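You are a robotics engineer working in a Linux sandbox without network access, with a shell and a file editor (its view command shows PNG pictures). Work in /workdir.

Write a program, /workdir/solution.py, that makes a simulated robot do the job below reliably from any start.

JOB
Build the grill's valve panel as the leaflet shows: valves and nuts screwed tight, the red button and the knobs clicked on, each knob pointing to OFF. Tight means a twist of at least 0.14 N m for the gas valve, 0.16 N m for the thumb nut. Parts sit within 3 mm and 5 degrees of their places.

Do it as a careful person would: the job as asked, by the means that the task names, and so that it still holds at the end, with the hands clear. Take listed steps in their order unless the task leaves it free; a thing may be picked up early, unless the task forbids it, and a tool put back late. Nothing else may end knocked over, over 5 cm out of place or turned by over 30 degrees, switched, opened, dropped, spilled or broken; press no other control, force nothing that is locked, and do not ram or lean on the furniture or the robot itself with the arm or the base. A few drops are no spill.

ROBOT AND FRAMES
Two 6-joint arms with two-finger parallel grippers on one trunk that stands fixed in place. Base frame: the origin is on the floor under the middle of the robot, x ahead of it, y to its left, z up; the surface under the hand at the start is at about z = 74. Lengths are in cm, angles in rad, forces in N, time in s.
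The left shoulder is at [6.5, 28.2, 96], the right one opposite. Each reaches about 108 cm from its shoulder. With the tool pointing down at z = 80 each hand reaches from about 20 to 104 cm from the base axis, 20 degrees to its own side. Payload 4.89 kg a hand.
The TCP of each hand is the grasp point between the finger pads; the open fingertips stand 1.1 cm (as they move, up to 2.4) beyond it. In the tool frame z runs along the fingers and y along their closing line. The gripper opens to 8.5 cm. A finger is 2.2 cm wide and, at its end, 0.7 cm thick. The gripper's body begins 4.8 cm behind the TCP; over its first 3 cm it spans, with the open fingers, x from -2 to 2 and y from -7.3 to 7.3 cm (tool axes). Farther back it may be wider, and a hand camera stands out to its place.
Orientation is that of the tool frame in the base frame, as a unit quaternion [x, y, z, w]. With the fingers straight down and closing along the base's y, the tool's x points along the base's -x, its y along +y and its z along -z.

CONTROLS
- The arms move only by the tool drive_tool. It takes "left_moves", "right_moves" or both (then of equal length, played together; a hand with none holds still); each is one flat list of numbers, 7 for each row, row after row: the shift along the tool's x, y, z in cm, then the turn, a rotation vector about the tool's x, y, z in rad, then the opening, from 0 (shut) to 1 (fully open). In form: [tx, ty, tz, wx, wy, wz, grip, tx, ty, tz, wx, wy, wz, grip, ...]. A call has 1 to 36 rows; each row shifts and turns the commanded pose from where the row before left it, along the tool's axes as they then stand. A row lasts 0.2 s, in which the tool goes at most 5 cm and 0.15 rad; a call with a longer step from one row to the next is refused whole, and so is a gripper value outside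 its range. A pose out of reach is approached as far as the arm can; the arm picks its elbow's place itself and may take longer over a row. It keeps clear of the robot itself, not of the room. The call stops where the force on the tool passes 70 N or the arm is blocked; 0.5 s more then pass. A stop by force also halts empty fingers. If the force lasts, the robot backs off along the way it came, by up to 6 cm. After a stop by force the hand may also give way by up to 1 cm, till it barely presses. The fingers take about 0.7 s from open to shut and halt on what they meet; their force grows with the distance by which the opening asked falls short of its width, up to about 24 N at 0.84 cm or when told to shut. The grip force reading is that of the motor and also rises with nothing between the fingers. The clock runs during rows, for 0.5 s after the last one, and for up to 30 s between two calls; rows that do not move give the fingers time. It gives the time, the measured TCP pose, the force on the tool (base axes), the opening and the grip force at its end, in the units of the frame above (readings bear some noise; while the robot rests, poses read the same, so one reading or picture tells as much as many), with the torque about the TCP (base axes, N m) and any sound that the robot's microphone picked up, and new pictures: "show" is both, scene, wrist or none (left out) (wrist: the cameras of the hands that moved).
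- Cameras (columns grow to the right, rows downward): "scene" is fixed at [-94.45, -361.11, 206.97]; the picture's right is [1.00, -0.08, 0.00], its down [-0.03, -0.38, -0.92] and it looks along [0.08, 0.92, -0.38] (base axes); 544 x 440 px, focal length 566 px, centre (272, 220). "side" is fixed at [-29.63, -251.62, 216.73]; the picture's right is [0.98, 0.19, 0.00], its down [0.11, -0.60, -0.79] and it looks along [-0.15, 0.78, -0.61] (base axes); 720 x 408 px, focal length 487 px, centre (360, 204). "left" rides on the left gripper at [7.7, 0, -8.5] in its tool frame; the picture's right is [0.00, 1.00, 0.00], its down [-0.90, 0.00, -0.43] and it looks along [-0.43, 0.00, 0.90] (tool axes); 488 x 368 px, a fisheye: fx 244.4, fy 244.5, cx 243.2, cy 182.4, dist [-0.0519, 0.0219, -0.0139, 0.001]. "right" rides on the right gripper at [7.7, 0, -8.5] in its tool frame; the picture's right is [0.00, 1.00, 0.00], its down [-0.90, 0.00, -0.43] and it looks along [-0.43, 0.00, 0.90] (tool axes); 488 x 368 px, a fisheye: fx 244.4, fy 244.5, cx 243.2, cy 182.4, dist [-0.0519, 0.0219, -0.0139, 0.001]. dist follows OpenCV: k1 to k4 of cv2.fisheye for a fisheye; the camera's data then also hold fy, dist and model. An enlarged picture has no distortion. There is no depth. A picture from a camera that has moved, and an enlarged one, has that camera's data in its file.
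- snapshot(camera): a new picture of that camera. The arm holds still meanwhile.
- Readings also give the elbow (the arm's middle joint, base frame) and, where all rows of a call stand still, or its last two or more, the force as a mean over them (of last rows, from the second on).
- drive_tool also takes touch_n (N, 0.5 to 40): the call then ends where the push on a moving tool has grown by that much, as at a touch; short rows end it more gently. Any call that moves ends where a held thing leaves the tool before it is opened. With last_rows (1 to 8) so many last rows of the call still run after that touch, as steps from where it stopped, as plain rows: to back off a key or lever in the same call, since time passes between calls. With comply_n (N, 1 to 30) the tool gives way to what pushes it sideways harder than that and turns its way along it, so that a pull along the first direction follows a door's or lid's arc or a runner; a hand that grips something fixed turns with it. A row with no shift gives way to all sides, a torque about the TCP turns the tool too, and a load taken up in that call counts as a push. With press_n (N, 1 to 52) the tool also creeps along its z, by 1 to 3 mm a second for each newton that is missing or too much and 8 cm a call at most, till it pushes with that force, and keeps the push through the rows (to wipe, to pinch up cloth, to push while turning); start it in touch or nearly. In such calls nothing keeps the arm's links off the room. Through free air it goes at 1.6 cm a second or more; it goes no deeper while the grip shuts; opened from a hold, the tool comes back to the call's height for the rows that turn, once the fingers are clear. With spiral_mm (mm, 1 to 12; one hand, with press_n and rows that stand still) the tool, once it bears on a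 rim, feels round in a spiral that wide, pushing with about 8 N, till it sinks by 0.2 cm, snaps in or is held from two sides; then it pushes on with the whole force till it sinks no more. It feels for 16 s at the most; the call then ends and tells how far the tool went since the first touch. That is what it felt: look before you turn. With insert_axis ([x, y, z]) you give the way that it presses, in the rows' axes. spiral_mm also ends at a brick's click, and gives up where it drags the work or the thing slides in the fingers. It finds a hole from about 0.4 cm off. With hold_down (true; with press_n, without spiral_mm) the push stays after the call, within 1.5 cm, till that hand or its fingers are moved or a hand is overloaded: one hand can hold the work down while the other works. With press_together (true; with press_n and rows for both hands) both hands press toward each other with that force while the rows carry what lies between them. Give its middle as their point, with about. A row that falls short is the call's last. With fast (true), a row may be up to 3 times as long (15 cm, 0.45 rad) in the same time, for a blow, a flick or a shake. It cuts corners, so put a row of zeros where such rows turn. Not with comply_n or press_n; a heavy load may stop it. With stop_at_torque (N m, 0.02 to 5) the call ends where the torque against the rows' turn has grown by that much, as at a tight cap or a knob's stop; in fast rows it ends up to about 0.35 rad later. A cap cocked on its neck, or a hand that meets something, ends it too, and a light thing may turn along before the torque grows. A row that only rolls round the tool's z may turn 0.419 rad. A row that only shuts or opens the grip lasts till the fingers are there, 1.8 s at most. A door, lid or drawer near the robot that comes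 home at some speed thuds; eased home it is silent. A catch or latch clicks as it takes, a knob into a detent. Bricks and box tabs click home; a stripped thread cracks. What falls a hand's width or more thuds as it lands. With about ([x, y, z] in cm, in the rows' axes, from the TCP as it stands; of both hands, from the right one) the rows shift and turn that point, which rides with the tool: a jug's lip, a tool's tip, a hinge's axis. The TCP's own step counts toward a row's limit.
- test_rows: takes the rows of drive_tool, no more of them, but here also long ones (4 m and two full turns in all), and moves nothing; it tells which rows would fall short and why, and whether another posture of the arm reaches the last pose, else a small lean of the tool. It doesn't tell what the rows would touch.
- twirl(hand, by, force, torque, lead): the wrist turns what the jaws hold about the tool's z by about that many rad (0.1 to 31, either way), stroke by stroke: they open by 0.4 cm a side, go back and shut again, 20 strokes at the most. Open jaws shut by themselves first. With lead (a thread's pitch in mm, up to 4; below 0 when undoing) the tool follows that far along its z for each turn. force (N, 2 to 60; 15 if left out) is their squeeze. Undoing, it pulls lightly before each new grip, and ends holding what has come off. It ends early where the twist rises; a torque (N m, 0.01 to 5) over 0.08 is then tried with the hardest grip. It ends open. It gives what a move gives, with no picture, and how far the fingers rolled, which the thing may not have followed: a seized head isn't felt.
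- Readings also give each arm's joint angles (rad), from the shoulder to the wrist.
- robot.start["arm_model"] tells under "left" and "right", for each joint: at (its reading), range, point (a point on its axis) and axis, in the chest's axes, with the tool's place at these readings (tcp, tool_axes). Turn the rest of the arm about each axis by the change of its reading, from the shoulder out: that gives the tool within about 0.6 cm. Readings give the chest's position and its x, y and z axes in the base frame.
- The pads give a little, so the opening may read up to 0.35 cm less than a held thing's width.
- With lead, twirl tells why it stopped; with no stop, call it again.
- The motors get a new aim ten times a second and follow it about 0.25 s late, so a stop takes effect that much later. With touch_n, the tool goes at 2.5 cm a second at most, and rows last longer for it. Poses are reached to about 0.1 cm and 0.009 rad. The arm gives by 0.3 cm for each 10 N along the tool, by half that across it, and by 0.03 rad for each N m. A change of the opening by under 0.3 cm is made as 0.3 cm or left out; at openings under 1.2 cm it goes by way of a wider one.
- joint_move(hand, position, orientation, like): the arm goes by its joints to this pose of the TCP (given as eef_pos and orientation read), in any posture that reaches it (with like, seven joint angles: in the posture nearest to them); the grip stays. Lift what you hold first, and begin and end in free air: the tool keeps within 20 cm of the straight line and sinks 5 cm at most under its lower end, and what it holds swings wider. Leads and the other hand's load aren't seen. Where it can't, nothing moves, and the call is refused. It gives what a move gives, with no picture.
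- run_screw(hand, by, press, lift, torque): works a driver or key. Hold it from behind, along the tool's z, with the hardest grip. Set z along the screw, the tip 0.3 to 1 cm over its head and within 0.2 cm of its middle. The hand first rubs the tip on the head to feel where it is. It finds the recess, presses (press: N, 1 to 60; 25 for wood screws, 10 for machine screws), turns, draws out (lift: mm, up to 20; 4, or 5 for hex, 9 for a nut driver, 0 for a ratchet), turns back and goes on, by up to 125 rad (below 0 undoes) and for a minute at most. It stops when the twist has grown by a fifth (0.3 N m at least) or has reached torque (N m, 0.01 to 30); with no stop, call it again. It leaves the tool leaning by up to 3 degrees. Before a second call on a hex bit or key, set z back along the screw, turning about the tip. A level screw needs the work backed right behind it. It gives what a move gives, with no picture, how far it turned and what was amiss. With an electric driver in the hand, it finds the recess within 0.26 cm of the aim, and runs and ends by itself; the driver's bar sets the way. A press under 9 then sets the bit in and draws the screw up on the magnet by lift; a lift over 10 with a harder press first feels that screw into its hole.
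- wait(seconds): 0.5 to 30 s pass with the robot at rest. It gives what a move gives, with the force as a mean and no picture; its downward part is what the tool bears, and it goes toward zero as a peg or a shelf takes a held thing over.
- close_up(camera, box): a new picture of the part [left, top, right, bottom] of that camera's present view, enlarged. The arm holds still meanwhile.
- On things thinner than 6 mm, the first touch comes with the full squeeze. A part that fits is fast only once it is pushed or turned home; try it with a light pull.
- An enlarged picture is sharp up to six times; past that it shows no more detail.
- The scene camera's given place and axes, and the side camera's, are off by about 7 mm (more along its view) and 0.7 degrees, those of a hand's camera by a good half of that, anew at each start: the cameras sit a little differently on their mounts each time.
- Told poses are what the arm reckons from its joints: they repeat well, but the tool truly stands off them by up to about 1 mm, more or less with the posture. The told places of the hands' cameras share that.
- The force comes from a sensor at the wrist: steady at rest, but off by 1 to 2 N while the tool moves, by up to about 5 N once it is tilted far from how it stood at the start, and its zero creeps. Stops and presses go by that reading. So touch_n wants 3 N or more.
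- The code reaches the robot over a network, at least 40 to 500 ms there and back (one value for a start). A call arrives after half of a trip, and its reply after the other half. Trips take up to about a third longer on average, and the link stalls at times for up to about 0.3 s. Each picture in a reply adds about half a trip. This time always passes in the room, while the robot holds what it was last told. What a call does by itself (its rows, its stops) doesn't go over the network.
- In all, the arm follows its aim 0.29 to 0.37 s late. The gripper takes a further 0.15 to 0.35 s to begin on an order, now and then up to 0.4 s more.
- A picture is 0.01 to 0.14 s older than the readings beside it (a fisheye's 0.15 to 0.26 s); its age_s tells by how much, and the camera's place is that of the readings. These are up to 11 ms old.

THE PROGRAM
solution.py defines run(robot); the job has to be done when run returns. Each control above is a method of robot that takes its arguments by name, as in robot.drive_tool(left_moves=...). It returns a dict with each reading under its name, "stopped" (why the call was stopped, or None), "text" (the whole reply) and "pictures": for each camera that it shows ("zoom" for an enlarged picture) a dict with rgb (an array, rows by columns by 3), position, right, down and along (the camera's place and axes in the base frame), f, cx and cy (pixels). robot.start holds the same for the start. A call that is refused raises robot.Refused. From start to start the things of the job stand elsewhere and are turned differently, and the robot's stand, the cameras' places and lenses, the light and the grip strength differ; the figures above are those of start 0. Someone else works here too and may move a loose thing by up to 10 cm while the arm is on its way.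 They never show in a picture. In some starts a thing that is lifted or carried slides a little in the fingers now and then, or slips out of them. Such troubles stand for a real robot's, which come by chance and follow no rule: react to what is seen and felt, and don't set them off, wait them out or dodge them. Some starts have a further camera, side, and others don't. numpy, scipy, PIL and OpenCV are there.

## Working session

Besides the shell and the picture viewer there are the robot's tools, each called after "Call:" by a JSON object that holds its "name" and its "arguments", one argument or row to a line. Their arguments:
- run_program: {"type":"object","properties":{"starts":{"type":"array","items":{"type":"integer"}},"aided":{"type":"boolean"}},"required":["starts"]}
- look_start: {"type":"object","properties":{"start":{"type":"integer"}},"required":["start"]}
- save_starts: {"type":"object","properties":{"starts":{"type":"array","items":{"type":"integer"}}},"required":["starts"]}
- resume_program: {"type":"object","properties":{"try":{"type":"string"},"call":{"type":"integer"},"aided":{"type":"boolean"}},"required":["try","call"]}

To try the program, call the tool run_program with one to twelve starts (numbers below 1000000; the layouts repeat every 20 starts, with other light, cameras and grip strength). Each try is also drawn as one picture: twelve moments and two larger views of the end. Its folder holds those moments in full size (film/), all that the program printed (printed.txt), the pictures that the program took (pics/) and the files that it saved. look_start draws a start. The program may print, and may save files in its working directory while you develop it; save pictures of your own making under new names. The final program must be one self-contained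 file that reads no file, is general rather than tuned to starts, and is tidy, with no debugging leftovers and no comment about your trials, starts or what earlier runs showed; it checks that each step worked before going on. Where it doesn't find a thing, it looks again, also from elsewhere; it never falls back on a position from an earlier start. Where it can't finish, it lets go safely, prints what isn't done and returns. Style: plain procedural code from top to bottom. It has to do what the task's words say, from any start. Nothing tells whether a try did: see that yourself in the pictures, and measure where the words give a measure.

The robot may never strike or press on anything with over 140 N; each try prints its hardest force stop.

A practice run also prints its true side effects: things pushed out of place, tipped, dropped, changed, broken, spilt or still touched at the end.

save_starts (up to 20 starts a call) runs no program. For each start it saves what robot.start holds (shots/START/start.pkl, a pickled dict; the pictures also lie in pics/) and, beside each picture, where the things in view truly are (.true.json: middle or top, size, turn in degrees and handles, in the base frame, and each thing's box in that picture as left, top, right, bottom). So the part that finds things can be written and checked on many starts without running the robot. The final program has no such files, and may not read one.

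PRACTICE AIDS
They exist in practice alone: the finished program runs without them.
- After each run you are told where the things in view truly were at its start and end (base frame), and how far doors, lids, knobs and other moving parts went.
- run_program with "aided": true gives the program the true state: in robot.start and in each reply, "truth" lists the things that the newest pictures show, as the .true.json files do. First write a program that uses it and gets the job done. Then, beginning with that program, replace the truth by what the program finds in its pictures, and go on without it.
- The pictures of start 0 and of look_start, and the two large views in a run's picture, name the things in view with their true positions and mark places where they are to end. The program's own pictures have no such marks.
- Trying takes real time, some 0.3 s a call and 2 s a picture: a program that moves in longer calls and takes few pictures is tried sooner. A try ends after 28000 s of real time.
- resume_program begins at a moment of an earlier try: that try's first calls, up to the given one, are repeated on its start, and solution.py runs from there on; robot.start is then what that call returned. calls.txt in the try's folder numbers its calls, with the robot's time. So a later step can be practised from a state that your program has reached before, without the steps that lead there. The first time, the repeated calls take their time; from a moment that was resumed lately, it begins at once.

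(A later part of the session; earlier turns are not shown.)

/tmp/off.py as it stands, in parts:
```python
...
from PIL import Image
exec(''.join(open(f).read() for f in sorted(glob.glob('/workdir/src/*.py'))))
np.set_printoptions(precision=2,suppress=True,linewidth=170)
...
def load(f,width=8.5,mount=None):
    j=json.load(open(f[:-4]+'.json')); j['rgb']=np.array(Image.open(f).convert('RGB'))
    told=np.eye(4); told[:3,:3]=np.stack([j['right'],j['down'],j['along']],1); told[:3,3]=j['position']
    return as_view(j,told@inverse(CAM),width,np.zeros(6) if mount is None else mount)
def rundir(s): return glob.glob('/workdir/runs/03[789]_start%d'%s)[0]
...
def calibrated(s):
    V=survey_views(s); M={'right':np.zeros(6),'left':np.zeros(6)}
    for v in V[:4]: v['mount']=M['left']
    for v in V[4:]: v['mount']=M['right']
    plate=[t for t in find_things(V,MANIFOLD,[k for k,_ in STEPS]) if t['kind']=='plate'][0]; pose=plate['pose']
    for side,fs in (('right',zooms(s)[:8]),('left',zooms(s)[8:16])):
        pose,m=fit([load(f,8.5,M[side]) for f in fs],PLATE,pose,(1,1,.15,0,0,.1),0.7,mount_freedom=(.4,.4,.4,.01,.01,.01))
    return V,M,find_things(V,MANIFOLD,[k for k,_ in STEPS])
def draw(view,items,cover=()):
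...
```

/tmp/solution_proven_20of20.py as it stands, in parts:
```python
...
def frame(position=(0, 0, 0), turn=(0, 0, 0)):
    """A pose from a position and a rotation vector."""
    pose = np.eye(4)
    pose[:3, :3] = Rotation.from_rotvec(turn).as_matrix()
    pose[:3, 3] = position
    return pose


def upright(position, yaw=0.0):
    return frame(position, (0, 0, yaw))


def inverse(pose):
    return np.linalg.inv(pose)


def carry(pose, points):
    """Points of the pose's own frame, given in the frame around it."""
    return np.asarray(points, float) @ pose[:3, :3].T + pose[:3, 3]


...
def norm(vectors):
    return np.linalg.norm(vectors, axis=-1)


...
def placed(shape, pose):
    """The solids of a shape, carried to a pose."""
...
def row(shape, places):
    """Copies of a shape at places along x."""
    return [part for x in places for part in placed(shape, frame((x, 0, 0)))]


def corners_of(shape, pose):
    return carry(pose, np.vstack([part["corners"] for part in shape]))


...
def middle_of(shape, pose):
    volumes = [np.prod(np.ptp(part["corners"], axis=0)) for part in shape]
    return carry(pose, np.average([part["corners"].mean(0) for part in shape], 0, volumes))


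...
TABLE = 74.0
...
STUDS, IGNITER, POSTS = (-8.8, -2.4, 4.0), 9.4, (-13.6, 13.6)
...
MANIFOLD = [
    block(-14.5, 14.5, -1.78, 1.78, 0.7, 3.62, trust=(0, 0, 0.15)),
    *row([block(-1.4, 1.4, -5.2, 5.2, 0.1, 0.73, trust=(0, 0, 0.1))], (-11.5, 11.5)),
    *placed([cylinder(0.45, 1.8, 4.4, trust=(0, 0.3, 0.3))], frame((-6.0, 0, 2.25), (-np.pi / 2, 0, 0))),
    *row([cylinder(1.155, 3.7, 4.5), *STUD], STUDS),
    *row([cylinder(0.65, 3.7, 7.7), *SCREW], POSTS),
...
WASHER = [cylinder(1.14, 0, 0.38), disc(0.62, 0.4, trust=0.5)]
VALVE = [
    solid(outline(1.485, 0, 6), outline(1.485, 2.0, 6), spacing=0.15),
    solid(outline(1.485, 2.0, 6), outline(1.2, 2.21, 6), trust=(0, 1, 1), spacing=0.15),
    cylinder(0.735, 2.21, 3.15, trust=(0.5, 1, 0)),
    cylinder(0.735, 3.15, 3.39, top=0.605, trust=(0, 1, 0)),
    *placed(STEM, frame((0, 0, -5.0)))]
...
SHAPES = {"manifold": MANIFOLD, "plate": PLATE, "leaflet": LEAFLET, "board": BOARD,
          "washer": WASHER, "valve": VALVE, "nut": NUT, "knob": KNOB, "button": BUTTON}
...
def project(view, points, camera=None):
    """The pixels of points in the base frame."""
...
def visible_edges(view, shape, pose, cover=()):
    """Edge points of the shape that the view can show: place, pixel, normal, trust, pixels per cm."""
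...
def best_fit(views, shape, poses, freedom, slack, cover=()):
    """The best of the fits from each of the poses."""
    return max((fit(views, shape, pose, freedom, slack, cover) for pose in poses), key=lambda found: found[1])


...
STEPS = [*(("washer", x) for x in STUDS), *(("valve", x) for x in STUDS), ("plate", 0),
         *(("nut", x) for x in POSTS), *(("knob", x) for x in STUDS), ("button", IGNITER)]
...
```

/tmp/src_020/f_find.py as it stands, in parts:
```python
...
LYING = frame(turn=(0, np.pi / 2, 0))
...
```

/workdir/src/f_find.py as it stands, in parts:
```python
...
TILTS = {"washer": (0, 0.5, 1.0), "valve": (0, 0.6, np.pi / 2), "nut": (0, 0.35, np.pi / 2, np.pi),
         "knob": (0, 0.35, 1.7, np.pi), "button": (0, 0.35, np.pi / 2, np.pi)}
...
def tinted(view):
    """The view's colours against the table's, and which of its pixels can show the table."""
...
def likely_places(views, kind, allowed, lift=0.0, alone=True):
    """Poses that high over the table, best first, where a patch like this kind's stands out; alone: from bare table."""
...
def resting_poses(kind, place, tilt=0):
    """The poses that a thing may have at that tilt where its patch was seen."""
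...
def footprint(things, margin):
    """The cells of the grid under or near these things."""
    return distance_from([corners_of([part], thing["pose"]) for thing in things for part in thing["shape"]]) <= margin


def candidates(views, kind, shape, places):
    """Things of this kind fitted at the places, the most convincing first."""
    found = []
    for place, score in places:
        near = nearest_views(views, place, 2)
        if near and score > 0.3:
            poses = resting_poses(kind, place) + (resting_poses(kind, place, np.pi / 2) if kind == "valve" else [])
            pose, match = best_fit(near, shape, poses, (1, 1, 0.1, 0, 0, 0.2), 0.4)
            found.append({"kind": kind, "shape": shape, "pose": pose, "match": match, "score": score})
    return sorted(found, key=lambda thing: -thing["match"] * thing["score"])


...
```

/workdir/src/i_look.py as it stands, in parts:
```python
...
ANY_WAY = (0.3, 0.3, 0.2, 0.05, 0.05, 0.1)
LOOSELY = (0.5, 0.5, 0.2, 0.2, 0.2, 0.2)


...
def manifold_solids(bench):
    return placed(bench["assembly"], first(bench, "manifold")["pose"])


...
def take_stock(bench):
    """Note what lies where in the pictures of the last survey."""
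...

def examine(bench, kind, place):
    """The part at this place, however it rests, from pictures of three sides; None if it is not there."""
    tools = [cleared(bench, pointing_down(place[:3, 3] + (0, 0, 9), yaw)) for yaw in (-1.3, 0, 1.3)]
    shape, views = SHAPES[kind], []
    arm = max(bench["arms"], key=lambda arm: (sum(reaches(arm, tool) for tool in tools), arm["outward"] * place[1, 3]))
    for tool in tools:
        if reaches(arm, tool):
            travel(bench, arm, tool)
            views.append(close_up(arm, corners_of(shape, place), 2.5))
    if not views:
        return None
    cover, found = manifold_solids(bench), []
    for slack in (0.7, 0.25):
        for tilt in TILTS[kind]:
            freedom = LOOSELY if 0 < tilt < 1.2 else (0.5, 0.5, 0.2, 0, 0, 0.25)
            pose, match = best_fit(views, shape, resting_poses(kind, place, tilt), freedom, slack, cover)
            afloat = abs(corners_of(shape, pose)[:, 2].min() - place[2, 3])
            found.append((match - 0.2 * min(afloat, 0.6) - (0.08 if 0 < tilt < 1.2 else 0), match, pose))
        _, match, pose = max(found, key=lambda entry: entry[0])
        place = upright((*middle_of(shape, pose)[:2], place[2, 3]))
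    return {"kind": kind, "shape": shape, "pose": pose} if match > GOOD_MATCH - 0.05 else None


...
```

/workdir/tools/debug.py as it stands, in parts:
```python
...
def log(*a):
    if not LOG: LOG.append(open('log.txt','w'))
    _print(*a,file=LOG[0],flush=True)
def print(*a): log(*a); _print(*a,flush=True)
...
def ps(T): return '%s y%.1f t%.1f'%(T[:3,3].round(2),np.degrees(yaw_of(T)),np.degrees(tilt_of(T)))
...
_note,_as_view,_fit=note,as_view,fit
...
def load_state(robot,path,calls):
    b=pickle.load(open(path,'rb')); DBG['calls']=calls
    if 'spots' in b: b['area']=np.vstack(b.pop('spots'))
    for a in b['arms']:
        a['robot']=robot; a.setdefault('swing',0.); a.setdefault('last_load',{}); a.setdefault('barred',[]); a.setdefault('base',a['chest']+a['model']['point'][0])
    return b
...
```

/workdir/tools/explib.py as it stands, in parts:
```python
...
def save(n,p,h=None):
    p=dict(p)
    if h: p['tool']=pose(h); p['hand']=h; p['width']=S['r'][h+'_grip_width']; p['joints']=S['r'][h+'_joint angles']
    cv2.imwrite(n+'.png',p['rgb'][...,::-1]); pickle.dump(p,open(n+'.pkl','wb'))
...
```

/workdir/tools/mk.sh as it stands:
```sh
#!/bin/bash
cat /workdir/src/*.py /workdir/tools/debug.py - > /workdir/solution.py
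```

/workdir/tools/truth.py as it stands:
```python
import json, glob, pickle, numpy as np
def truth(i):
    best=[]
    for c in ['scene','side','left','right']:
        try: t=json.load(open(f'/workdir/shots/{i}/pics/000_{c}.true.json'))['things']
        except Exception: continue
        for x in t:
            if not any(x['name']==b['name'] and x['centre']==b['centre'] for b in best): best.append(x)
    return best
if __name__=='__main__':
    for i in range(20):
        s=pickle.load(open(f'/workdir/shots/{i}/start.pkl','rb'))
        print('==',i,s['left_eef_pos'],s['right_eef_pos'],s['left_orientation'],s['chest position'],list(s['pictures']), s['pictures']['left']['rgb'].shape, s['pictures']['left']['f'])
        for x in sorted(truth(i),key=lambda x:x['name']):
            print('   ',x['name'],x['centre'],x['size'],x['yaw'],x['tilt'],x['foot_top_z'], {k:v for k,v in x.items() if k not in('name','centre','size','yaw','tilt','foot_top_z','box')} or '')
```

View /tmp/o.png

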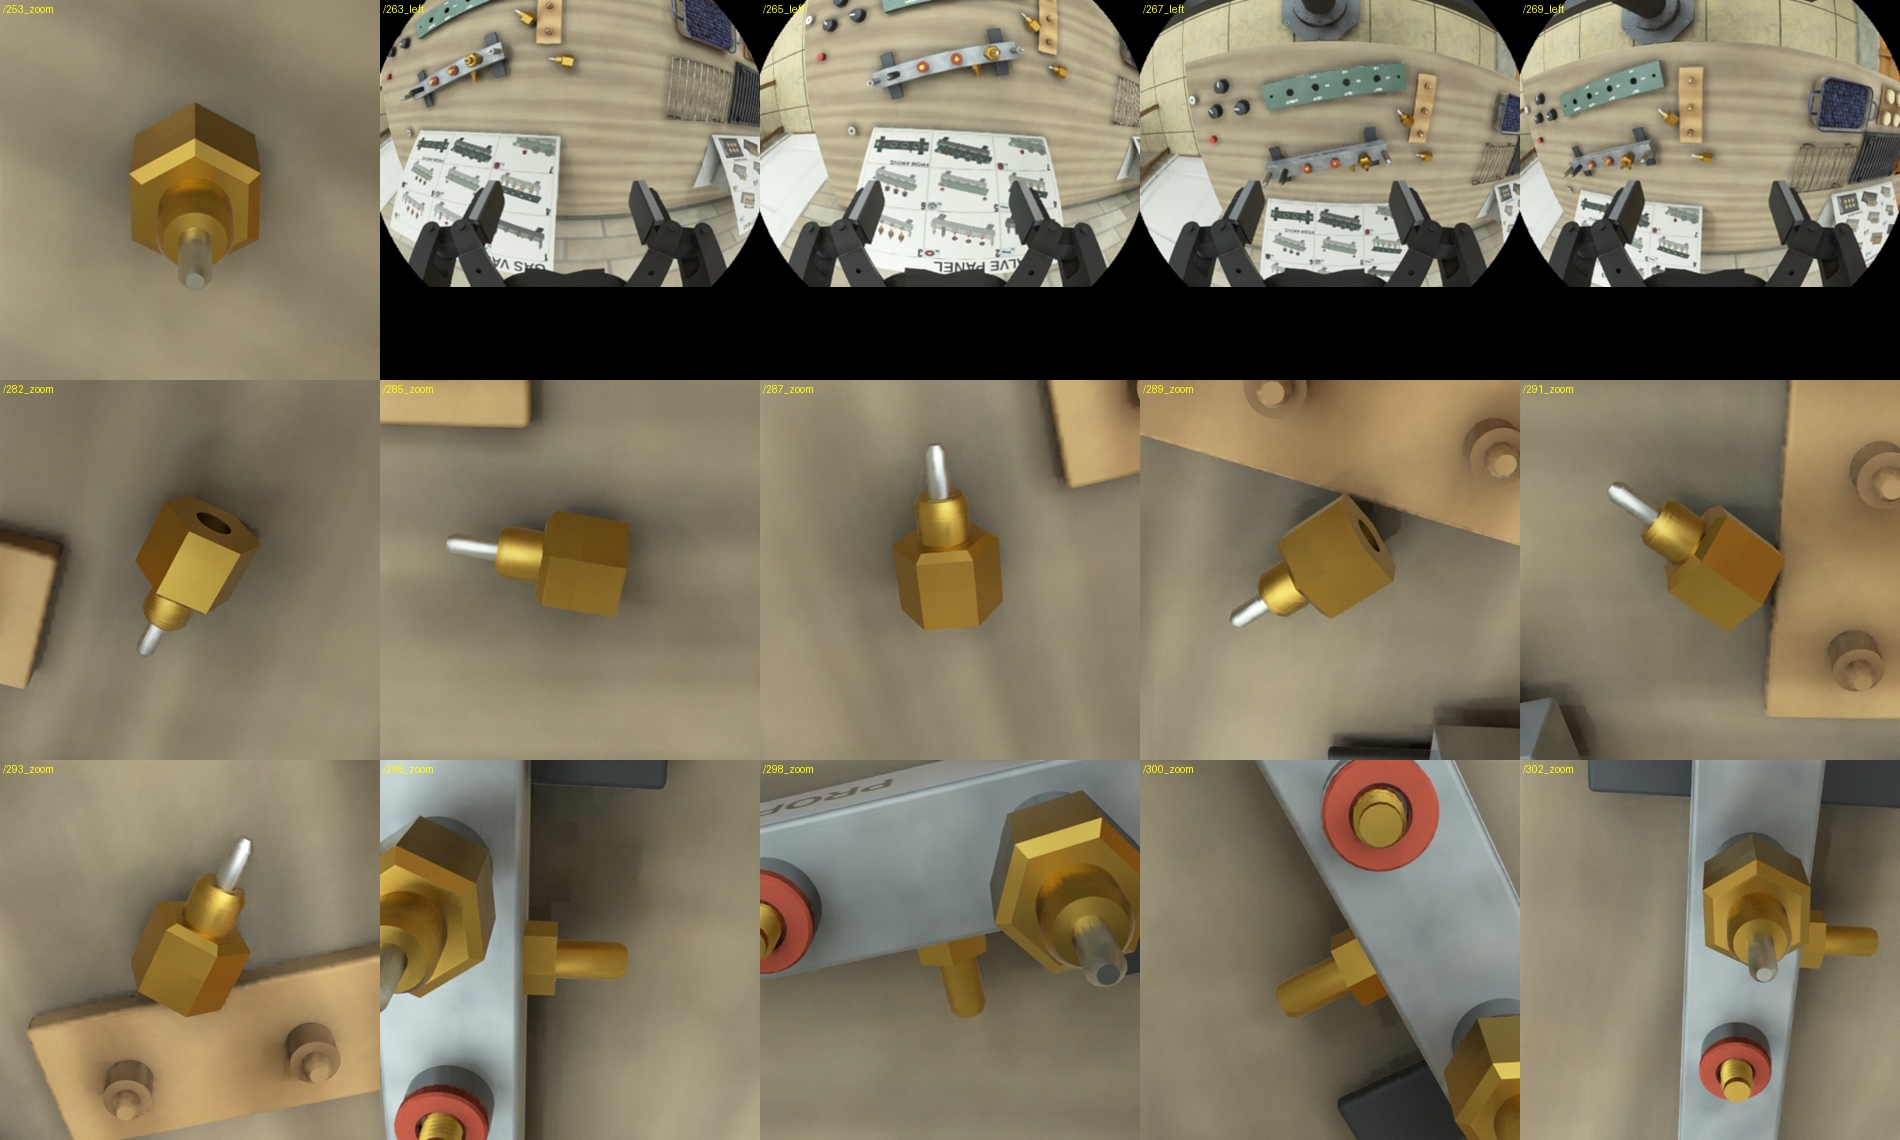

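```bash
cd /workdir && cat > /tmp/t305.py <<'E'
exec(open('/tmp/off.py').read())
import time
V,M,things=calibrated(305); man=things[0]
P=lambda n:load(rundir(305)+'/pics/%d_zoom.png'%n,4,M['left'])
def first_pass(views,kind,place,cover):
    shape=SHAPES[kind]; found=[]
    for slack in (0.7, 0.25):
        for tilt in TILTS[kind]:
            freedom = LOOSELY if 0 < tilt < 1.2 else (0.5, 0.5, 0.2, 0, 0, 0.25)
            pose, match = best_fit(views, shape, resting_poses(kind, place, tilt), freedom, slack, cover)
            afloat = abs(corners_of(shape, pose)[:, 2].min() - place[2, 3])
            found.append((match - 0.2 * min(afloat, 0.6) - (0.08 if 0 < tilt < 1.2 else 0), match, pose))
        _, match, pose = max(found, key=lambda entry: entry[0])
        place = upright((*middle_of(shape, pose)[:2], place[2, 3]))
    return pose,match,[round(f[1],2) for f in found]
def refine(views,shape,pose,cover):
    middle=frame(middle_of(shape,np.eye(4)))
    for _ in range(3):
        turns=0.3*np.vstack([np.zeros(3),np.eye(3),-np.eye(3)])
        pose,match=best_fit(views,shape,[pose@middle@frame(turn=t)@inverse(middle) for t in turns],LOOSELY,0.25,cover)
        print('   ',round(match,2),pose[:3,3],pose[2,:3],corners_of(shape,pose)[:,2].min().round(2))
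    return pose,match
ims=[]
cover=placed(MANIFOLD,man['pose'])
for ns in ((282,285,287),(289,291,293),(296,298,300),(302,304,306)):
    views=[P(n) for n in ns]; place=upright((*views[1]['tool'][:2,3],TABLE))
    t=time.time(); pose,m,al=first_pass(views,'valve',place,cover); print(ns,place[:3,3],pose[:3,3],pose[2,:3],round(m,2),al,round(time.time()-t,1))
    a=draw(views[1],[(VALVE,pose)],cover)
    t=time.time(); pose,m=refine(views,VALVE,pose,cover); print(round(time.time()-t,1))
    ims.append(np.vstack([a,draw(views[1],[(VALVE,pose)],cover)]))
Image.fromarray(np.hstack(ims)).save('/tmp/o.png')
E
python /tmp/t305.py
```

```text
(282, 285, 287) [55.82 30.55 74.  ] [56.14 31.8  75.16] [-1.  0.  0.] 0.76 [np.float64(0.2), np.float64(0.23), np.float64(0.76), np.float64(0.21), np.float64(0.21), np.float64(0.76)] 15.7
    0.76 [56.13 31.81 75.17] [-1.    0.   -0.01] 73.87
    0.76 [56.13 31.81 75.17] [-1.    0.   -0.01] 73.87
    0.76 [56.13 31.81 75.17] [-1.    0.   -0.01] 73.87
3.6
(289, 291, 293) [46.28 22.7  74.  ] [47.06 23.76 75.33] [-1.  0.  0.] 0.47 [np.float64(0.2), np.float64(0.29), np.float64(0.47), np.float64(0.2), np.float64(0.27), np.float64(0.47)] 15.4
    0.74 [46.96 23.85 75.34] [-0.96 -0.28 -0.01] 73.89
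    0.74 [46.96 23.85 75.35] [-0.96 -0.28 -0.01] 73.89
    0.74 [46.96 23.85 75.35] [-0.96 -0.28 -0.01] 73.89
3.7
(296, 298, 300) [57.53 10.38 74.  ] [56.55 10.18 73.89] [0. 0. 1.] 0.26 [np.float64(0.24), np.float64(0.23), np.float64(0.23), np.float64(0.26), np.float64(0.25), np.float64(0.24)] 14.2
    0.27 [56.41 10.36 73.9 ] [0.01 0.05 1.  ] 73.83
    0.28 [56.22 10.36 73.98] [0.02 0.07 1.  ] 73.88
    0.28 [56.01 10.24 74.  ] [-0.02  0.1   0.99] 73.86
3.8
(302, 304, 306) [53.37 10.72 74.  ] [54.33  9.56 75.29] [-1.  0.  0.] 0.7 [np.float64(0.29), np.float64(0.4), np.float64(0.7), np.float64(0.25), np.float64(0.31), np.float64(0.7)] 12.9
    0.77 [54.38  9.51 75.36] [-0.98 -0.21  0.05] 73.95
    0.71 [54.32  9.62 75.29] [-1.   -0.02  0.03] 73.99
    0.75 [54.35  9.89 74.9 ] [-0.98  0.05  0.2 ] 73.61
3.2
```

View /tmp/o.png

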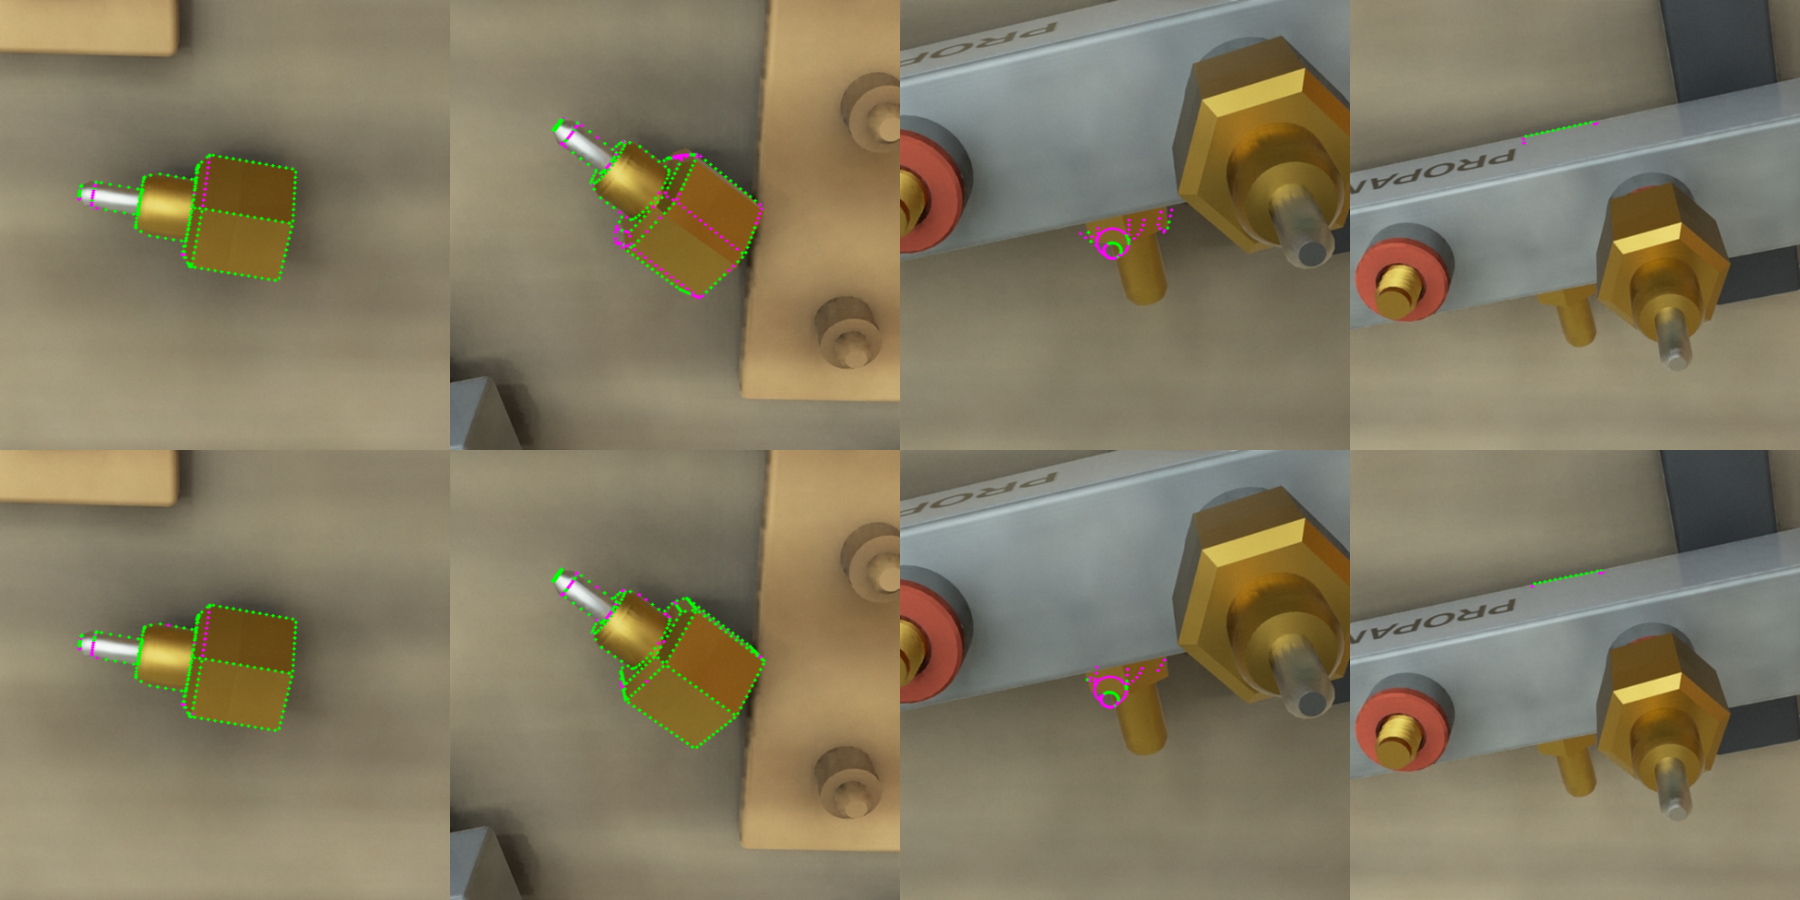

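```bash
cd /workdir && python - <<'E'
import glob
def sub(old,new):
    hits=[f for f in glob.glob('src/*.py') if old in open(f).read()]
    assert len(hits)==1,(old,hits)
    s=open(hits[0]).read(); assert s.count(old)==1
    open(hits[0],'w').write(s.replace(old,new))
sub('''def examine(bench, kind, place):
''','''def shown_share(views, shape, pose, cover):
    """The share of the shape's edges that the cover leaves in sight."""
    counts = [sum(len(visible_edges(view, shape, pose, solids)[0]) for view in views) for solids in (cover, ())]
    return counts[0] / max(counts[1], 1)


def resting_fit(views, kind, place, cover):
    """How a part rests near this place, and how well that fits; the usual ways are tried first, then turns of the best."""
    shape, found = SHAPES[kind], []

    def attempt(poses, freedom, slack):
        pose, match = best_fit(views, shape, poses, freedom, slack, cover)
        match *= min(1, shown_share(views, shape, pose, cover) / 0.3)
        afloat = abs(corners_of(shape, pose)[:, 2].min() - place[2, 3])
        found.append((match - 0.2 * min(afloat, 0.6) - (0.08 if freedom is LOOSELY else 0), pose, match))
        return max(found, key=lambda entry: entry[0])[1:]

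    for slack in (0.7, 0.25):
        for tilt in TILTS[kind]:
            pose, match = attempt(resting_poses(kind, place, tilt), LOOSELY if 0 < tilt < 1.2 else LYING, slack)
        place = upright((*middle_of(shape, pose)[:2], place[2, 3]))
    middle, turns = frame(middle_of(shape, np.eye(4))), 0.3 * np.vstack([np.zeros(3), np.eye(3), -np.eye(3)])
    for _ in range(2):
        pose, match = attempt([pose @ middle @ frame(turn=turn) @ inverse(middle) for turn in turns], LOOSELY, 0.25)
    return pose, match


def examine(bench, kind, place):
''')
sub('''    cover, found = manifold_solids(bench), []
    for slack in (0.7, 0.25):
        for tilt in TILTS[kind]:
            freedom = LOOSELY if 0 < tilt < 1.2 else (0.5, 0.5, 0.2, 0, 0, 0.25)
            pose, match = best_fit(views, shape, resting_poses(kind, place, tilt), freedom, slack, cover)
            afloat = abs(corners_of(shape, pose)[:, 2].min() - place[2, 3])
            found.append((match - 0.2 * min(afloat, 0.6) - (0.08 if 0 < tilt < 1.2 else 0), match, pose))
        _, match, pose = max(found, key=lambda entry: entry[0])
        place = upright((*middle_of(shape, pose)[:2], place[2, 3]))
''','''    pose, match = resting_fit(views, kind, place, manifold_solids(bench))
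''')
sub('''LOOSELY = (0.5, 0.5, 0.2, 0.2, 0.2, 0.2)
''','''LYING = (0.5, 0.5, 0.2, 0, 0, 0.25)
LOOSELY = (0.5, 0.5, 0.2, 0.2, 0.2, 0.2)
''')
E
cat > /tmp/t305b.py <<'E'
exec(open('/tmp/off.py').read())
V,M,things=calibrated(305); man=things[0]
P=lambda n:load(rundir(305)+'/pics/%d_zoom.png'%n,4,M['left'])
cover=placed(MANIFOLD,man['pose'])
for ns in ((289,291,293),(302,304,306)):
    views=[P(n) for n in ns]; place=upright((*views[1]['tool'][:2,3],TABLE))
    pose,m=resting_fit(views,'valve',place,cover); print(ns,pose[:3,3],pose[2,:3],round(m,2))
V,M,things=calibrated(311)
print([(t['pose'][:2,3],round(t['match'],2),round(t['score'],2)) for t in things if t['kind']=='nut'])
rest=[t for t in things if t['kind']!='nut']
pl=likely_places(V,'nut',~footprint(rest,0.6)); print([(p[:2,3],round(float(s),2)) for p,s in pl])
ims=[]
for v in V[4:6]:
    px=project(v,np.array([78.4,-11.8,75.3])).astype(int); t,_=tinted(v); print(t[px[1]-2:px[1]+3,px[0]-2:px[0]+3].mean((0,1)))
    ims.append(cv2.resize(v['rgb'][px[1]-40:px[1]+40,px[0]-40:px[0]+40],(400,400),interpolation=cv2.INTER_CUBIC))
Image.fromarray(np.hstack(ims)).save('/tmp/o.png')
E
python /tmp/t305b.py; cat tools/slip.py; cat tools/resume.py
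```

```text
(289, 291, 293) [46.96 23.85 75.35] [-0.96 -0.28 -0.01] 0.74
(302, 304, 306) [53.89 11.22 74.08] [0. 0. 1.] 0.26
[(array([ 73.13, -21.29]), np.float64(0.8), np.float32(0.8)), (array([ 74.33, -42.35]), np.float64(0.44), np.float32(0.5))]
[(array([ 72.9, -21.3]), 0.8), (array([ 74.7, -42. ]), 0.5), (array([79.2, 35.4]), 0.31), (array([78.6, 29.7]), 0.3), (array([ 78.3, -12.3]), 0.24), (array([21. , 15.9]), 0.22), (array([78.9, 32.4]), 0.2), (array([78.3, 27.3]), 0.19)]
[-0.06 -0.07 -0.14]
[-0.03 -0.04 -0.19]

# ---- development only: let go of the load in mid-carry ----
SLIP={'p':0.0,'rng':None}
_travel=travel
def travel(bench,arm,goal):
    if not arm['load'] or SLIP['rng'] is None or SLIP['rng'].random()>SLIP['p']*(SLIP.get(arm['load']['kind'],1)): return _travel(bench,arm,goal)
    global move
    real=move
    def cut(a,*goals,**k):
        if a is not arm: return real(a,*goals,**k)
        if len(goals)<2 or goals[-1] is not goal: return real(a,*goals,**k)
        poses=(route(a,goals,4.0)+[goal]*4)[-36:] if len(route(a,goals,4.0))<32 else None
        if poses is None: return real(a,*goals,**k)
        n=int(SLIP['rng'].integers(0,len(poses)-3)); rows=rows_for(a,poses[:n+4]); key=a['side']+'_moves'
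        r=np.reshape(rows[key],(-1,7)); r[n:,6]=min(1,(a['width']+1.2)/8.5)
        note(a,a['robot'].drive_tool(**{key:r.ravel().tolist()})); a['aim']=a['tool']; a['opening']=a['width']
        lost,a['load']=a['load'],None
        log('>> dropped',lost['kind'],'row',n,'of',len(poses),ps(poses[min(n+2,len(poses)-1)]@a['hold']))
        raise Trouble('dropped the '+lost['kind'])
    move=cut
    try: _travel(bench,arm,goal)
    finally: move=real
NAMES={'control knob':'knob','gas valve':'valve','sealing washer':'washer','spark button':'button','thumb nut':'nut','fascia plate':'plate'}
TRUTH=[]
_examine,_run=examine,run
def examine(bench,kind,place):
    t=_examine(bench,kind,place)
    near=[(o['centre'],o['tilt']) for o in TRUTH if NAMES.get(o['name'])==kind and norm(np.subtract(o['centre'],place[:3,3])[:2])<2.5]
    log('>> examine',kind,place[:3,3].round(1),'->',t and (middle_of(t['shape'],t['pose']).round(1),round(np.degrees(tilt_of(t['pose'])))),'truth',near)
    return t
class Spy:
    def __init__(s,r): s.r=r
    def __getattr__(s,n): return getattr(s.r,n)
    def close_up(s,**k):
        r=s.r.close_up(**k); t=r.get('truth') or []; TRUTH[:]=t['things'] if isinstance(t,dict) else t; return r
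def run(robot):
    SLIP['rng']=np.random.default_rng(int(robot.start['left_eef_pos'][0]*100)+SLIP.get('seed',0)); _run(Spy(robot))

# ---- development only: go on from a saved state ----
import glob
RESUME={'steps':1,'done':0,'states':[]}
def new_bench(robot):
    for f in RESUME['states']:
        b=load_state(robot,'/workdir/runs/'+f,int(f.split('_')[-1][:-4]))
        if all(norm(a['tool'][:3,3]-robot.start[a['side']+'_eef_pos'])<0.3 for a in b['arms'] if a['side']+'_eef_pos' in robot.start):
            b['failures']=max(1,min(b['failures'],2)); _print('resumed',f); return b
    raise SystemExit('no state')
_next_step=next_step
def next_step(bench):
    _next_step(bench); RESUME['done']+=1
    if RESUME['done']>=RESUME['steps']: bench['todo']=[]
```

View /tmp/o.png

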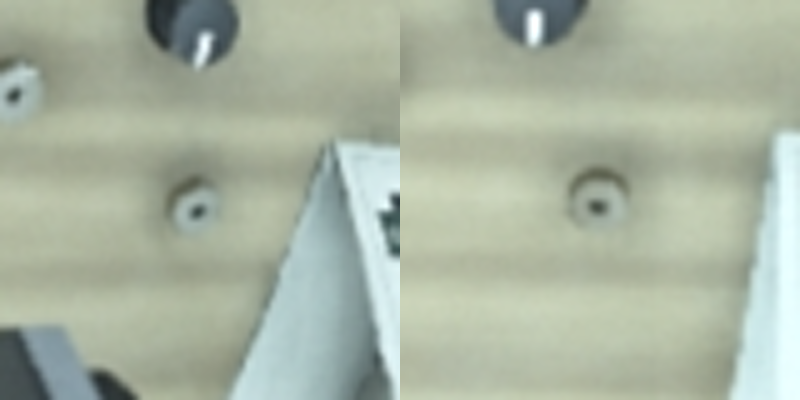

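```bash
cd /workdir && python - <<'E'
import glob
def sub(old,new):
    hits=[f for f in glob.glob('src/*.py') if old in open(f).read()]
    assert len(hits)==1,(old,hits)
    s=open(hits[0]).read(); assert s.count(old)==1
    open(hits[0],'w').write(s.replace(old,new))
sub("if near and score > 0.3:","if near and score > 0.2:")
sub('''-thing["match"] * thing["score"])''','''-thing["match"] ** 3 * thing["score"])''')
sub('''    """How a part rests near this place, and how well that fits; the usual ways are tried first, then turns of the best."""''','''    """How a part rests near this place, and its match; the usual ways are tried first, then turns of the best."""''')
E
head -30 tools/layouts.py | cut -c1-200; cat > /tmp/tall.py <<'E'
exec(open('/tmp/off.py').read())
from multiprocessing import Pool
NAMES={'control knob':'knob','gas valve':'valve','sealing washer':'washer','spark button':'button','thumb nut':'nut','fascia plate':'plate','gas manifold':'manifold','peg board':'board'}
def truth(s):
    T={}
    for f in glob.glob('/workdir/shots/%d/**/*.true.json'%(s%20),recursive=True):
        j=json.load(open(f)); j=j['things'] if isinstance(j,dict) else j
        for o in j:
            if o['name'] in NAMES: T[tuple(np.round(o['centre'],0))]=(NAMES[o['name']],np.array(o['centre']))
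    return list(T.values())
def job(s):
    V,M,things=calibrated(s); T=truth(s); bad=[]; worst=0
    for t in things:
        if t['kind']=='leaflet': continue
        mid=carry(t['pose'],(0,0,2.4 if t['kind']=='valve' else 0))
        d=[norm((c-mid)[:2]) for k,c in T if k==t['kind']]
        if not d or min(d)>1.2: bad.append((t['kind'],mid[:2].round(1),round(t['match'],2)))
        else: worst=max(worst,min(d))
    same=[(a['kind']) for i,a in enumerate(things) for b in things[:i] if a['kind']==b['kind'] and norm((a['pose']-b['pose'])[:2,3])<2]
    return '%d n=%d worst %.2f bad %s dup %s'%(s,len(things),worst,bad,same)
with Pool(2) as p:
    for r in p.map(job,[*range(200,220),*range(300,308),311,314]): print(r)
E
OMP_NUM_THREADS=1 timeout 570 python /tmp/tall.py
```

```text
import sys; sys.path.insert(0,'/workdir/tools')
from truth import truth
import numpy as np, cv2
col={'gas manifold':(128,128,128),'fascia plate':(0,128,0),'gas valve':(0,170,220),'sealing washer':(0,0,255),'thumb nut':(200,0,200),'control knob':(0,0,0),'spark button':(0,0,255),'leaflet':(255,128
S=3.2
tiles=[]
for i in range(20):
    im=np.full((int(75*S),int(125*S),3),255,np.uint8)
    for x in truth(i):
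        c=x['centre']; a=np.radians(x['yaw']); sx,sy=x['size'][:2]
        if x['tilt']==90: sx=4.8
        R=np.array([[np.cos(a),-np.sin(a)],[np.sin(a),np.cos(a)]])
        P=np.array([[sx,sy],[sx,-sy],[-sx,-sy],[-sx,sy]])/2@R.T+c[:2]
        px=np.stack([(70-P[:,1])*S,(92-P[:,0])*S],1)
        cv2.polylines(im,[np.round(px*16).astype(np.int32)],True,col.get(x['name'],(200,200,0)),1,cv2.LINE_AA,4)
    cv2.putText(im,str(i),(5,15),0,0.5,(0,0,0))
    cv2.rectangle(im,(0,0),(im.shape[1]-1,im.shape[0]-1),(0,0,0))
    tiles.append(im)
cv2.imwrite('view/layouts.png',np.vstack([np.hstack(tiles[r*4:r*4+4]) for r in range(5)]))
200 n=16 worst 0.19 bad [] dup []
201 n=16 worst 0.25 bad [] dup []
202 n=16 worst 0.34 bad [] dup []
203 n=16 worst 0.46 bad [] dup []
204 n=16 worst 0.33 bad [] dup []
205 n=16 worst 0.25 bad [('board', array([43.4, 27.2]), np.float64(0.83))] dup []
206 n=16 worst 0.24 bad [] dup []
207 n=16 worst 0.43 bad [] dup []
208 n=16 worst 0.33 bad [] dup []
209 n=16 worst 0.28 bad [] dup []
210 n=16 worst 0.32 bad [] dup []
211 n=16 worst 0.17 bad [] dup []
212 n=16 worst 0.24 bad [] dup []
213 n=16 worst 0.19 bad [] dup []
214 n=16 worst 0.41 bad [] dup []
215 n=16 worst 0.16 bad [] dup []
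216 n=16 worst 0.26 bad [] dup []
217 n=16 worst 0.26 bad [] dup []
218 n=16 worst 0.28 bad [] dup []
219 n=16 worst 0.25 bad [] dup []
300 n=16 worst 0.39 bad [] dup []
301 n=16 worst 0.38 bad [] dup []
302 n=16 worst 0.31 bad [] dup []
303 n=16 worst 0.20 bad [] dup []
304 n=16 worst 0.20 bad [] dup []
305 n=16 worst 0.24 bad [('board', array([43.5, 27. ]), np.float64(0.83))] dup []
306 n=16 worst 0.30 bad [] dup []
307 n=16 worst 0.24 bad [] dup []
311 n=16 worst 0.38 bad [] dup []
314 n=16 worst 0.33 bad [] dup []
```

```bash
cd /workdir && cat tools/debug.py; awk '$4=="snapshot"{printf "%s ",$1}' runs/039_start305/calls.txt | cut -c1-300; ls runs | tail -50 | tr '\n' ' '
```

```text
# ---- development only ----
import pickle
np.set_printoptions(precision=3,suppress=True,linewidth=170)
DBG={'n':0,'calls':0,'tag':'p'}
_print=print
LOG=[]
def log(*a):
    if not LOG: LOG.append(open('log.txt','w'))
    _print(*a,file=LOG[0],flush=True)
def print(*a): log(*a); _print(*a,flush=True)
def keep(view,name):
    d={k:(v.copy() if k=='mount' else v) for k,v in view.items() if k not in('tone','tint','usable')}
    pickle.dump(d,open('%s.pkl'%name,'wb')); cv2.imwrite('%s.png'%name,view['rgb'][...,::-1]); view['name']=name; return view
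def ps(T): return '%s y%.1f t%.1f'%(T[:3,3].round(2),np.degrees(yaw_of(T)),np.degrees(tilt_of(T)))
def say(tag,arm,r):
    s=arm['side']
    extra=[l for l in r['text'].split('\n') if not l.startswith(('t:','left_','right_','chest','left joints','right joints','truth'))]
    log('  ',tag,'t',r['t'],s[0],ps(arm['tool']@DOWN),'F',arm['force'].round(1),'T',arm['torque'].round(2),'w',arm['width'],*[e.replace('the commanded pose now lies on the row\'s line, as far along as the tool got','').replace('the force on the tool changed by as much as was asked','TOUCH') for e in extra])
def side_view(robot,name,X,size=25):
    p=robot.start['pictures']['side']; c=np.array(X)-p['position']; d=c@p['along']
    u=p['cx']+p['f']*(c@p['right'])/d; v=p['cy']+p['f']*(c@p['down'])/d; s=p['f']*size/2/d
    r=robot.close_up(camera='side',box=[int(u-s),int(v-s),int(u+s),int(v+s)]); cv2.imwrite(name+'.png',r['pictures']['zoom']['rgb'][::-1,::-1,::-1])
_note,_as_view,_fit=note,as_view,fit
def note(arm,r):
    _note(arm,r)
    if 'aim' in arm:
        DBG['calls']+=1; say('#%d'%DBG['calls'],arm,r)
    return r
def as_view(*a):
    DBG['n']+=1; DBG['calls']+=1
    return keep(_as_view(*a),'%s%03d'%(DBG['tag'],DBG['n']))
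def fit(views,shape,pose,*a,**k):
    p,q=_fit(views,shape,pose,*a,**k)
    if views[0]['dist'] is None and len(views)!=3:
        name=[n for n,s in {**SHAPES,'knob ':KNOB+POINTER,'stud':STUD,'screw':SCREW,'pin':PIN,'stem':STEM}.items() if len(s)==len(shape) and np.array_equal(s[0]['corners'],shape[0]['corners'])] or ['assembly']
        d=offset(pose,p); log('   fit',name[0].strip(),views[-1].get('name'),'%.2f'%q,ps(p),'moved',d[:3].round(2),np.degrees(d[3:]).round(1))
        views[-1].setdefault('fits',[]).append((name[0],shape,p)); pickle.dump([(n,s if len(s)<12 else None,p,views[-1]['mount'].copy()) for n,s,p in views[-1]['fits']],open(views[-1]['name']+'.fits','wb'))
    return p,q
def save_state(bench,name):
    b=dict(bench); b['views']=[]; b['arms']=[{k:v for k,v in a.items() if k!='robot'} for a in bench['arms']]
    pickle.dump(b,open('state_%s.pkl'%name,'wb')); log('== state',name,'call',DBG['calls'])
def load_state(robot,path,calls):
    b=pickle.load(open(path,'rb')); DBG['calls']=calls
    if 'spots' in b: b['area']=np.vstack(b.pop('spots'))
    for a in b['arms']:
        a['robot']=robot; a.setdefault('swing',0.); a.setdefault('last_load',{}); a.setdefault('barred',[]); a.setdefault('base',a['chest']+a['model']['point'][0])
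    return b
def show_things(bench):
    for t in bench['things']: log('  ',t['kind'],ps(t['pose']),'%.2f %.2f'%(t.get('match',0),t.get('score',0)))

import time
_mount,_take_stock,_feel=mount,take_stock,feel
def mount(bench,kind,x):
    save_state(bench,'%02d'%(13-len(bench['todo']))+'_%d'%DBG['calls']); log('== mount',kind,x,time.strftime('%H:%M:%S'))
    _mount(bench,kind,x)
def take_stock(bench):
    try: _take_stock(bench)
    finally: show_things(bench)
_check_home,_lower,_measure_hold,_measure_manifold=check_home,lower_onto_pin,measure_hold,measure_manifold
def check_home(bench,arm,thing,x):
    try: _check_home(bench,arm,thing,x)
    finally: log('>> seat',thing['kind'],ps(inverse(seats_for(bench,thing['kind'],x)[0])@thing['pose']))
def lower_onto_pin(bench,arm,home):
    _lower(bench,arm,home); log('>> gap',arm['load']['kind'],'%.2f'%(arm['tool']-home)[2,3])
def measure_hold(arm,view):
    h=arm['hold']; r=_measure_hold(arm,view); log('>> hold',arm['load']['kind'],arm['side'],ps(DOWN@arm['hold']),'slid',(arm['hold']-h)[:3,3].round(2)); return r
def measure_manifold(bench,arm,*a):
    p=first(bench,'manifold')['pose']; r=_measure_manifold(bench,arm,*a); d=offset(p,first(bench,'manifold')['pose']); log('>> manifold',r,d[:3].round(2),np.degrees(d[5]).round(1)); return r
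3 5 7 9 12 14 16 18 122 124 126 128 131 133 135 137 223 225 227 229 232 234 236 238 312 314 316 318 321 323 325 327 344 346 348 350 353 355 357 359 376 378 380 382 385 387 389 391 414 416 418 420 423 425 427 429 455 457 459 461 464 466 468 470 487 489 491 493 496 498 500 502 519 521 523 525 528 530 
031_start73 031_start76 031_start78 031_start79 032_start71 033_start64 034_start81 034_start82 034_start83 034_start85 034_start86 034_start88 034_start89 034_start90 034_start92 034_start94 034_start95 034_start97 035_start95 036_start97 037_start200 037_start201 037_start202 037_start203 037_start204 037_start205 037_start206 037_start207 037_start208 037_start209 038_start210 038_start211 038_start212 038_start213 038_start214 038_start215 038_start216 038_start217 038_start218 038_start219 039_start300 039_start301 039_start302 039_start303 039_start304 039_start305 039_start306 039_start307 039_start311 039_start314 
```

Call:
{"name": "save_starts", "arguments": {
  "starts": [305]
}}

```text
shots/305: start.pkl, pics/000_scene.true.json, pics/000_right.true.json, pics/000_left.true.json, pics/000_side.true.json
```

```bash
cd /workdir && cat > /tmp/mkstate.py <<'E'
exec(open('/tmp/off.py').read())
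V,M,things=calibrated(305)
start=pickle.load(open('/workdir/shots/305/start.pkl','rb'))
class R: pass
r=R(); r.start=start
b=new_bench(r)
for a in b['arms']: a['mount'][:]=M[a['side']]; a['calibrated']=True; del a['robot']
b['views']=V; take_stock(b); b['views']=[]
b['todo']=STEPS[5:]; b['surveys']=3; b['failures']=1
b['assembly']=MANIFOLD+row(placed(WASHER,frame((0,0,4.53))),STUDS)+row(placed(VALVE,frame((0,0,4.98))),STUDS[:2])
b['arms'][1]['swing']=1.75
pickle.dump(b,open('/tmp/b305.pkl','wb'))
E
python /tmp/mkstate.py && tools/mk.sh <<'E'
def new_bench(robot):
    b=load_state(robot,'/tmp/b305.pkl',311)
    for a in b['arms']: _note(a,robot.start); a['aim']=a['tool']
    log(ps(b['arms'][1]['tool']))
    b['arms'][1]['swing']=1.75 if b['arms'][1]['tool'][0,3]<25 else 0
    return b
_next_step=next_step
def next_step(bench):
    _next_step(bench); bench['todo']=[]
E
```

```text
(no output)
```

Call:
{"name": "resume_program", "arguments": {
  "try": "039_start305",
  "call": 311,
  "aided": false
}}

```text
start 305: the program ran to its end; ended at 1338 s after 61 calls; force stops 0; side effects: none; picture: runs/041_start305/film.png
truly, at the start (base frame, cm): gas manifold middle [56.3, 4.2, 78.7], turned -76.0 degrees; sealing washer middle [37.8, 27.3, 76.2], turned -92.0 degrees; sealing washer middle [43.6, 27.1, 76.2], turned -92.0 degrees; sealing washer middle [49.4, 26.9, 76.2], turned -92.0 degrees; fascia plate middle [38.7, 6.4, 74.8], turned -80.0 degrees; gas valve middle [59.7, 42.0, 75.3], turned 68.0 degrees; gas valve middle [39.2, 34.5, 75.3], turned 35.0 degrees; gas valve middle [56.4, 34.3, 75.3], turned 78.0 degrees; thumb nut middle [39.8, -30.2, 74.7], turned -12.0 degrees; thumb nut middle [70.7, -18.7, 74.7], turned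 61.0 degrees; control knob middle [43.6, -22.8, 75.2], turned 129.0 degrees; control knob middle [43.2, -14.9, 75.2], turned 174.0 degrees; control knob middle [37.6, -20.0, 75.2], turned 87.0 degrees; spark button middle [51.3, -25.6, 74.9], turned 74.0 degrees; peg board middle [43.6, 27.1, 75.3], turned -92.0 degrees; leaflet middle [81.1, 7.8, 87.3], turned -93.0 degrees
truly, at the end (base frame, cm): gas manifold middle [55.8, 4.3, 78.7], turned -82.0 degrees; sealing washer middle [56.4, 0.4, 78.8], turned -106.0 degrees; fascia plate middle [38.7, 6.4, 74.8], turned -80.0 degrees; gas valve middle [54.7, 13.0, 81.4], turned 13.0 degrees; gas valve middle [56.3, 0.3, 81.4], turned 10.0 degrees; gas valve middle [55.5, 6.7, 81.4], turned 98.0 degrees; thumb nut middle [39.8, -30.2, 74.7], turned -12.0 degrees; thumb nut middle [70.7, -18.7, 74.7], turned 61.0 degrees; control knob middle [43.6, -22.8, 75.2], turned 129.0 degrees; control knob middle [43.2, -14.9, 75.2], turned 174.0 degrees; control knob middle [37.6, -20.0, 75.2], turned 87.0 degrees; spark button middle [51.3, -25.6, 74.9], turned 74.0 degrees; wire trivet middle [60.0, 64.3, 75.5], turned -90.0 degrees; blueberry dish middle [41.0, 64.8, 76.6], turned -90.0 degrees; dough round middle [43.0, 87.9, 75.8], turned 25.0 degrees
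The panel is built.
```

```bash
cd /workdir && cp -r src /tmp/src_041 && (cat tools/slip.py; echo "SLIP.update(p=0.25,seed=41,plate=0.5)") | tools/mk.sh && python -c "import solution"
```

```text
(no output)
```

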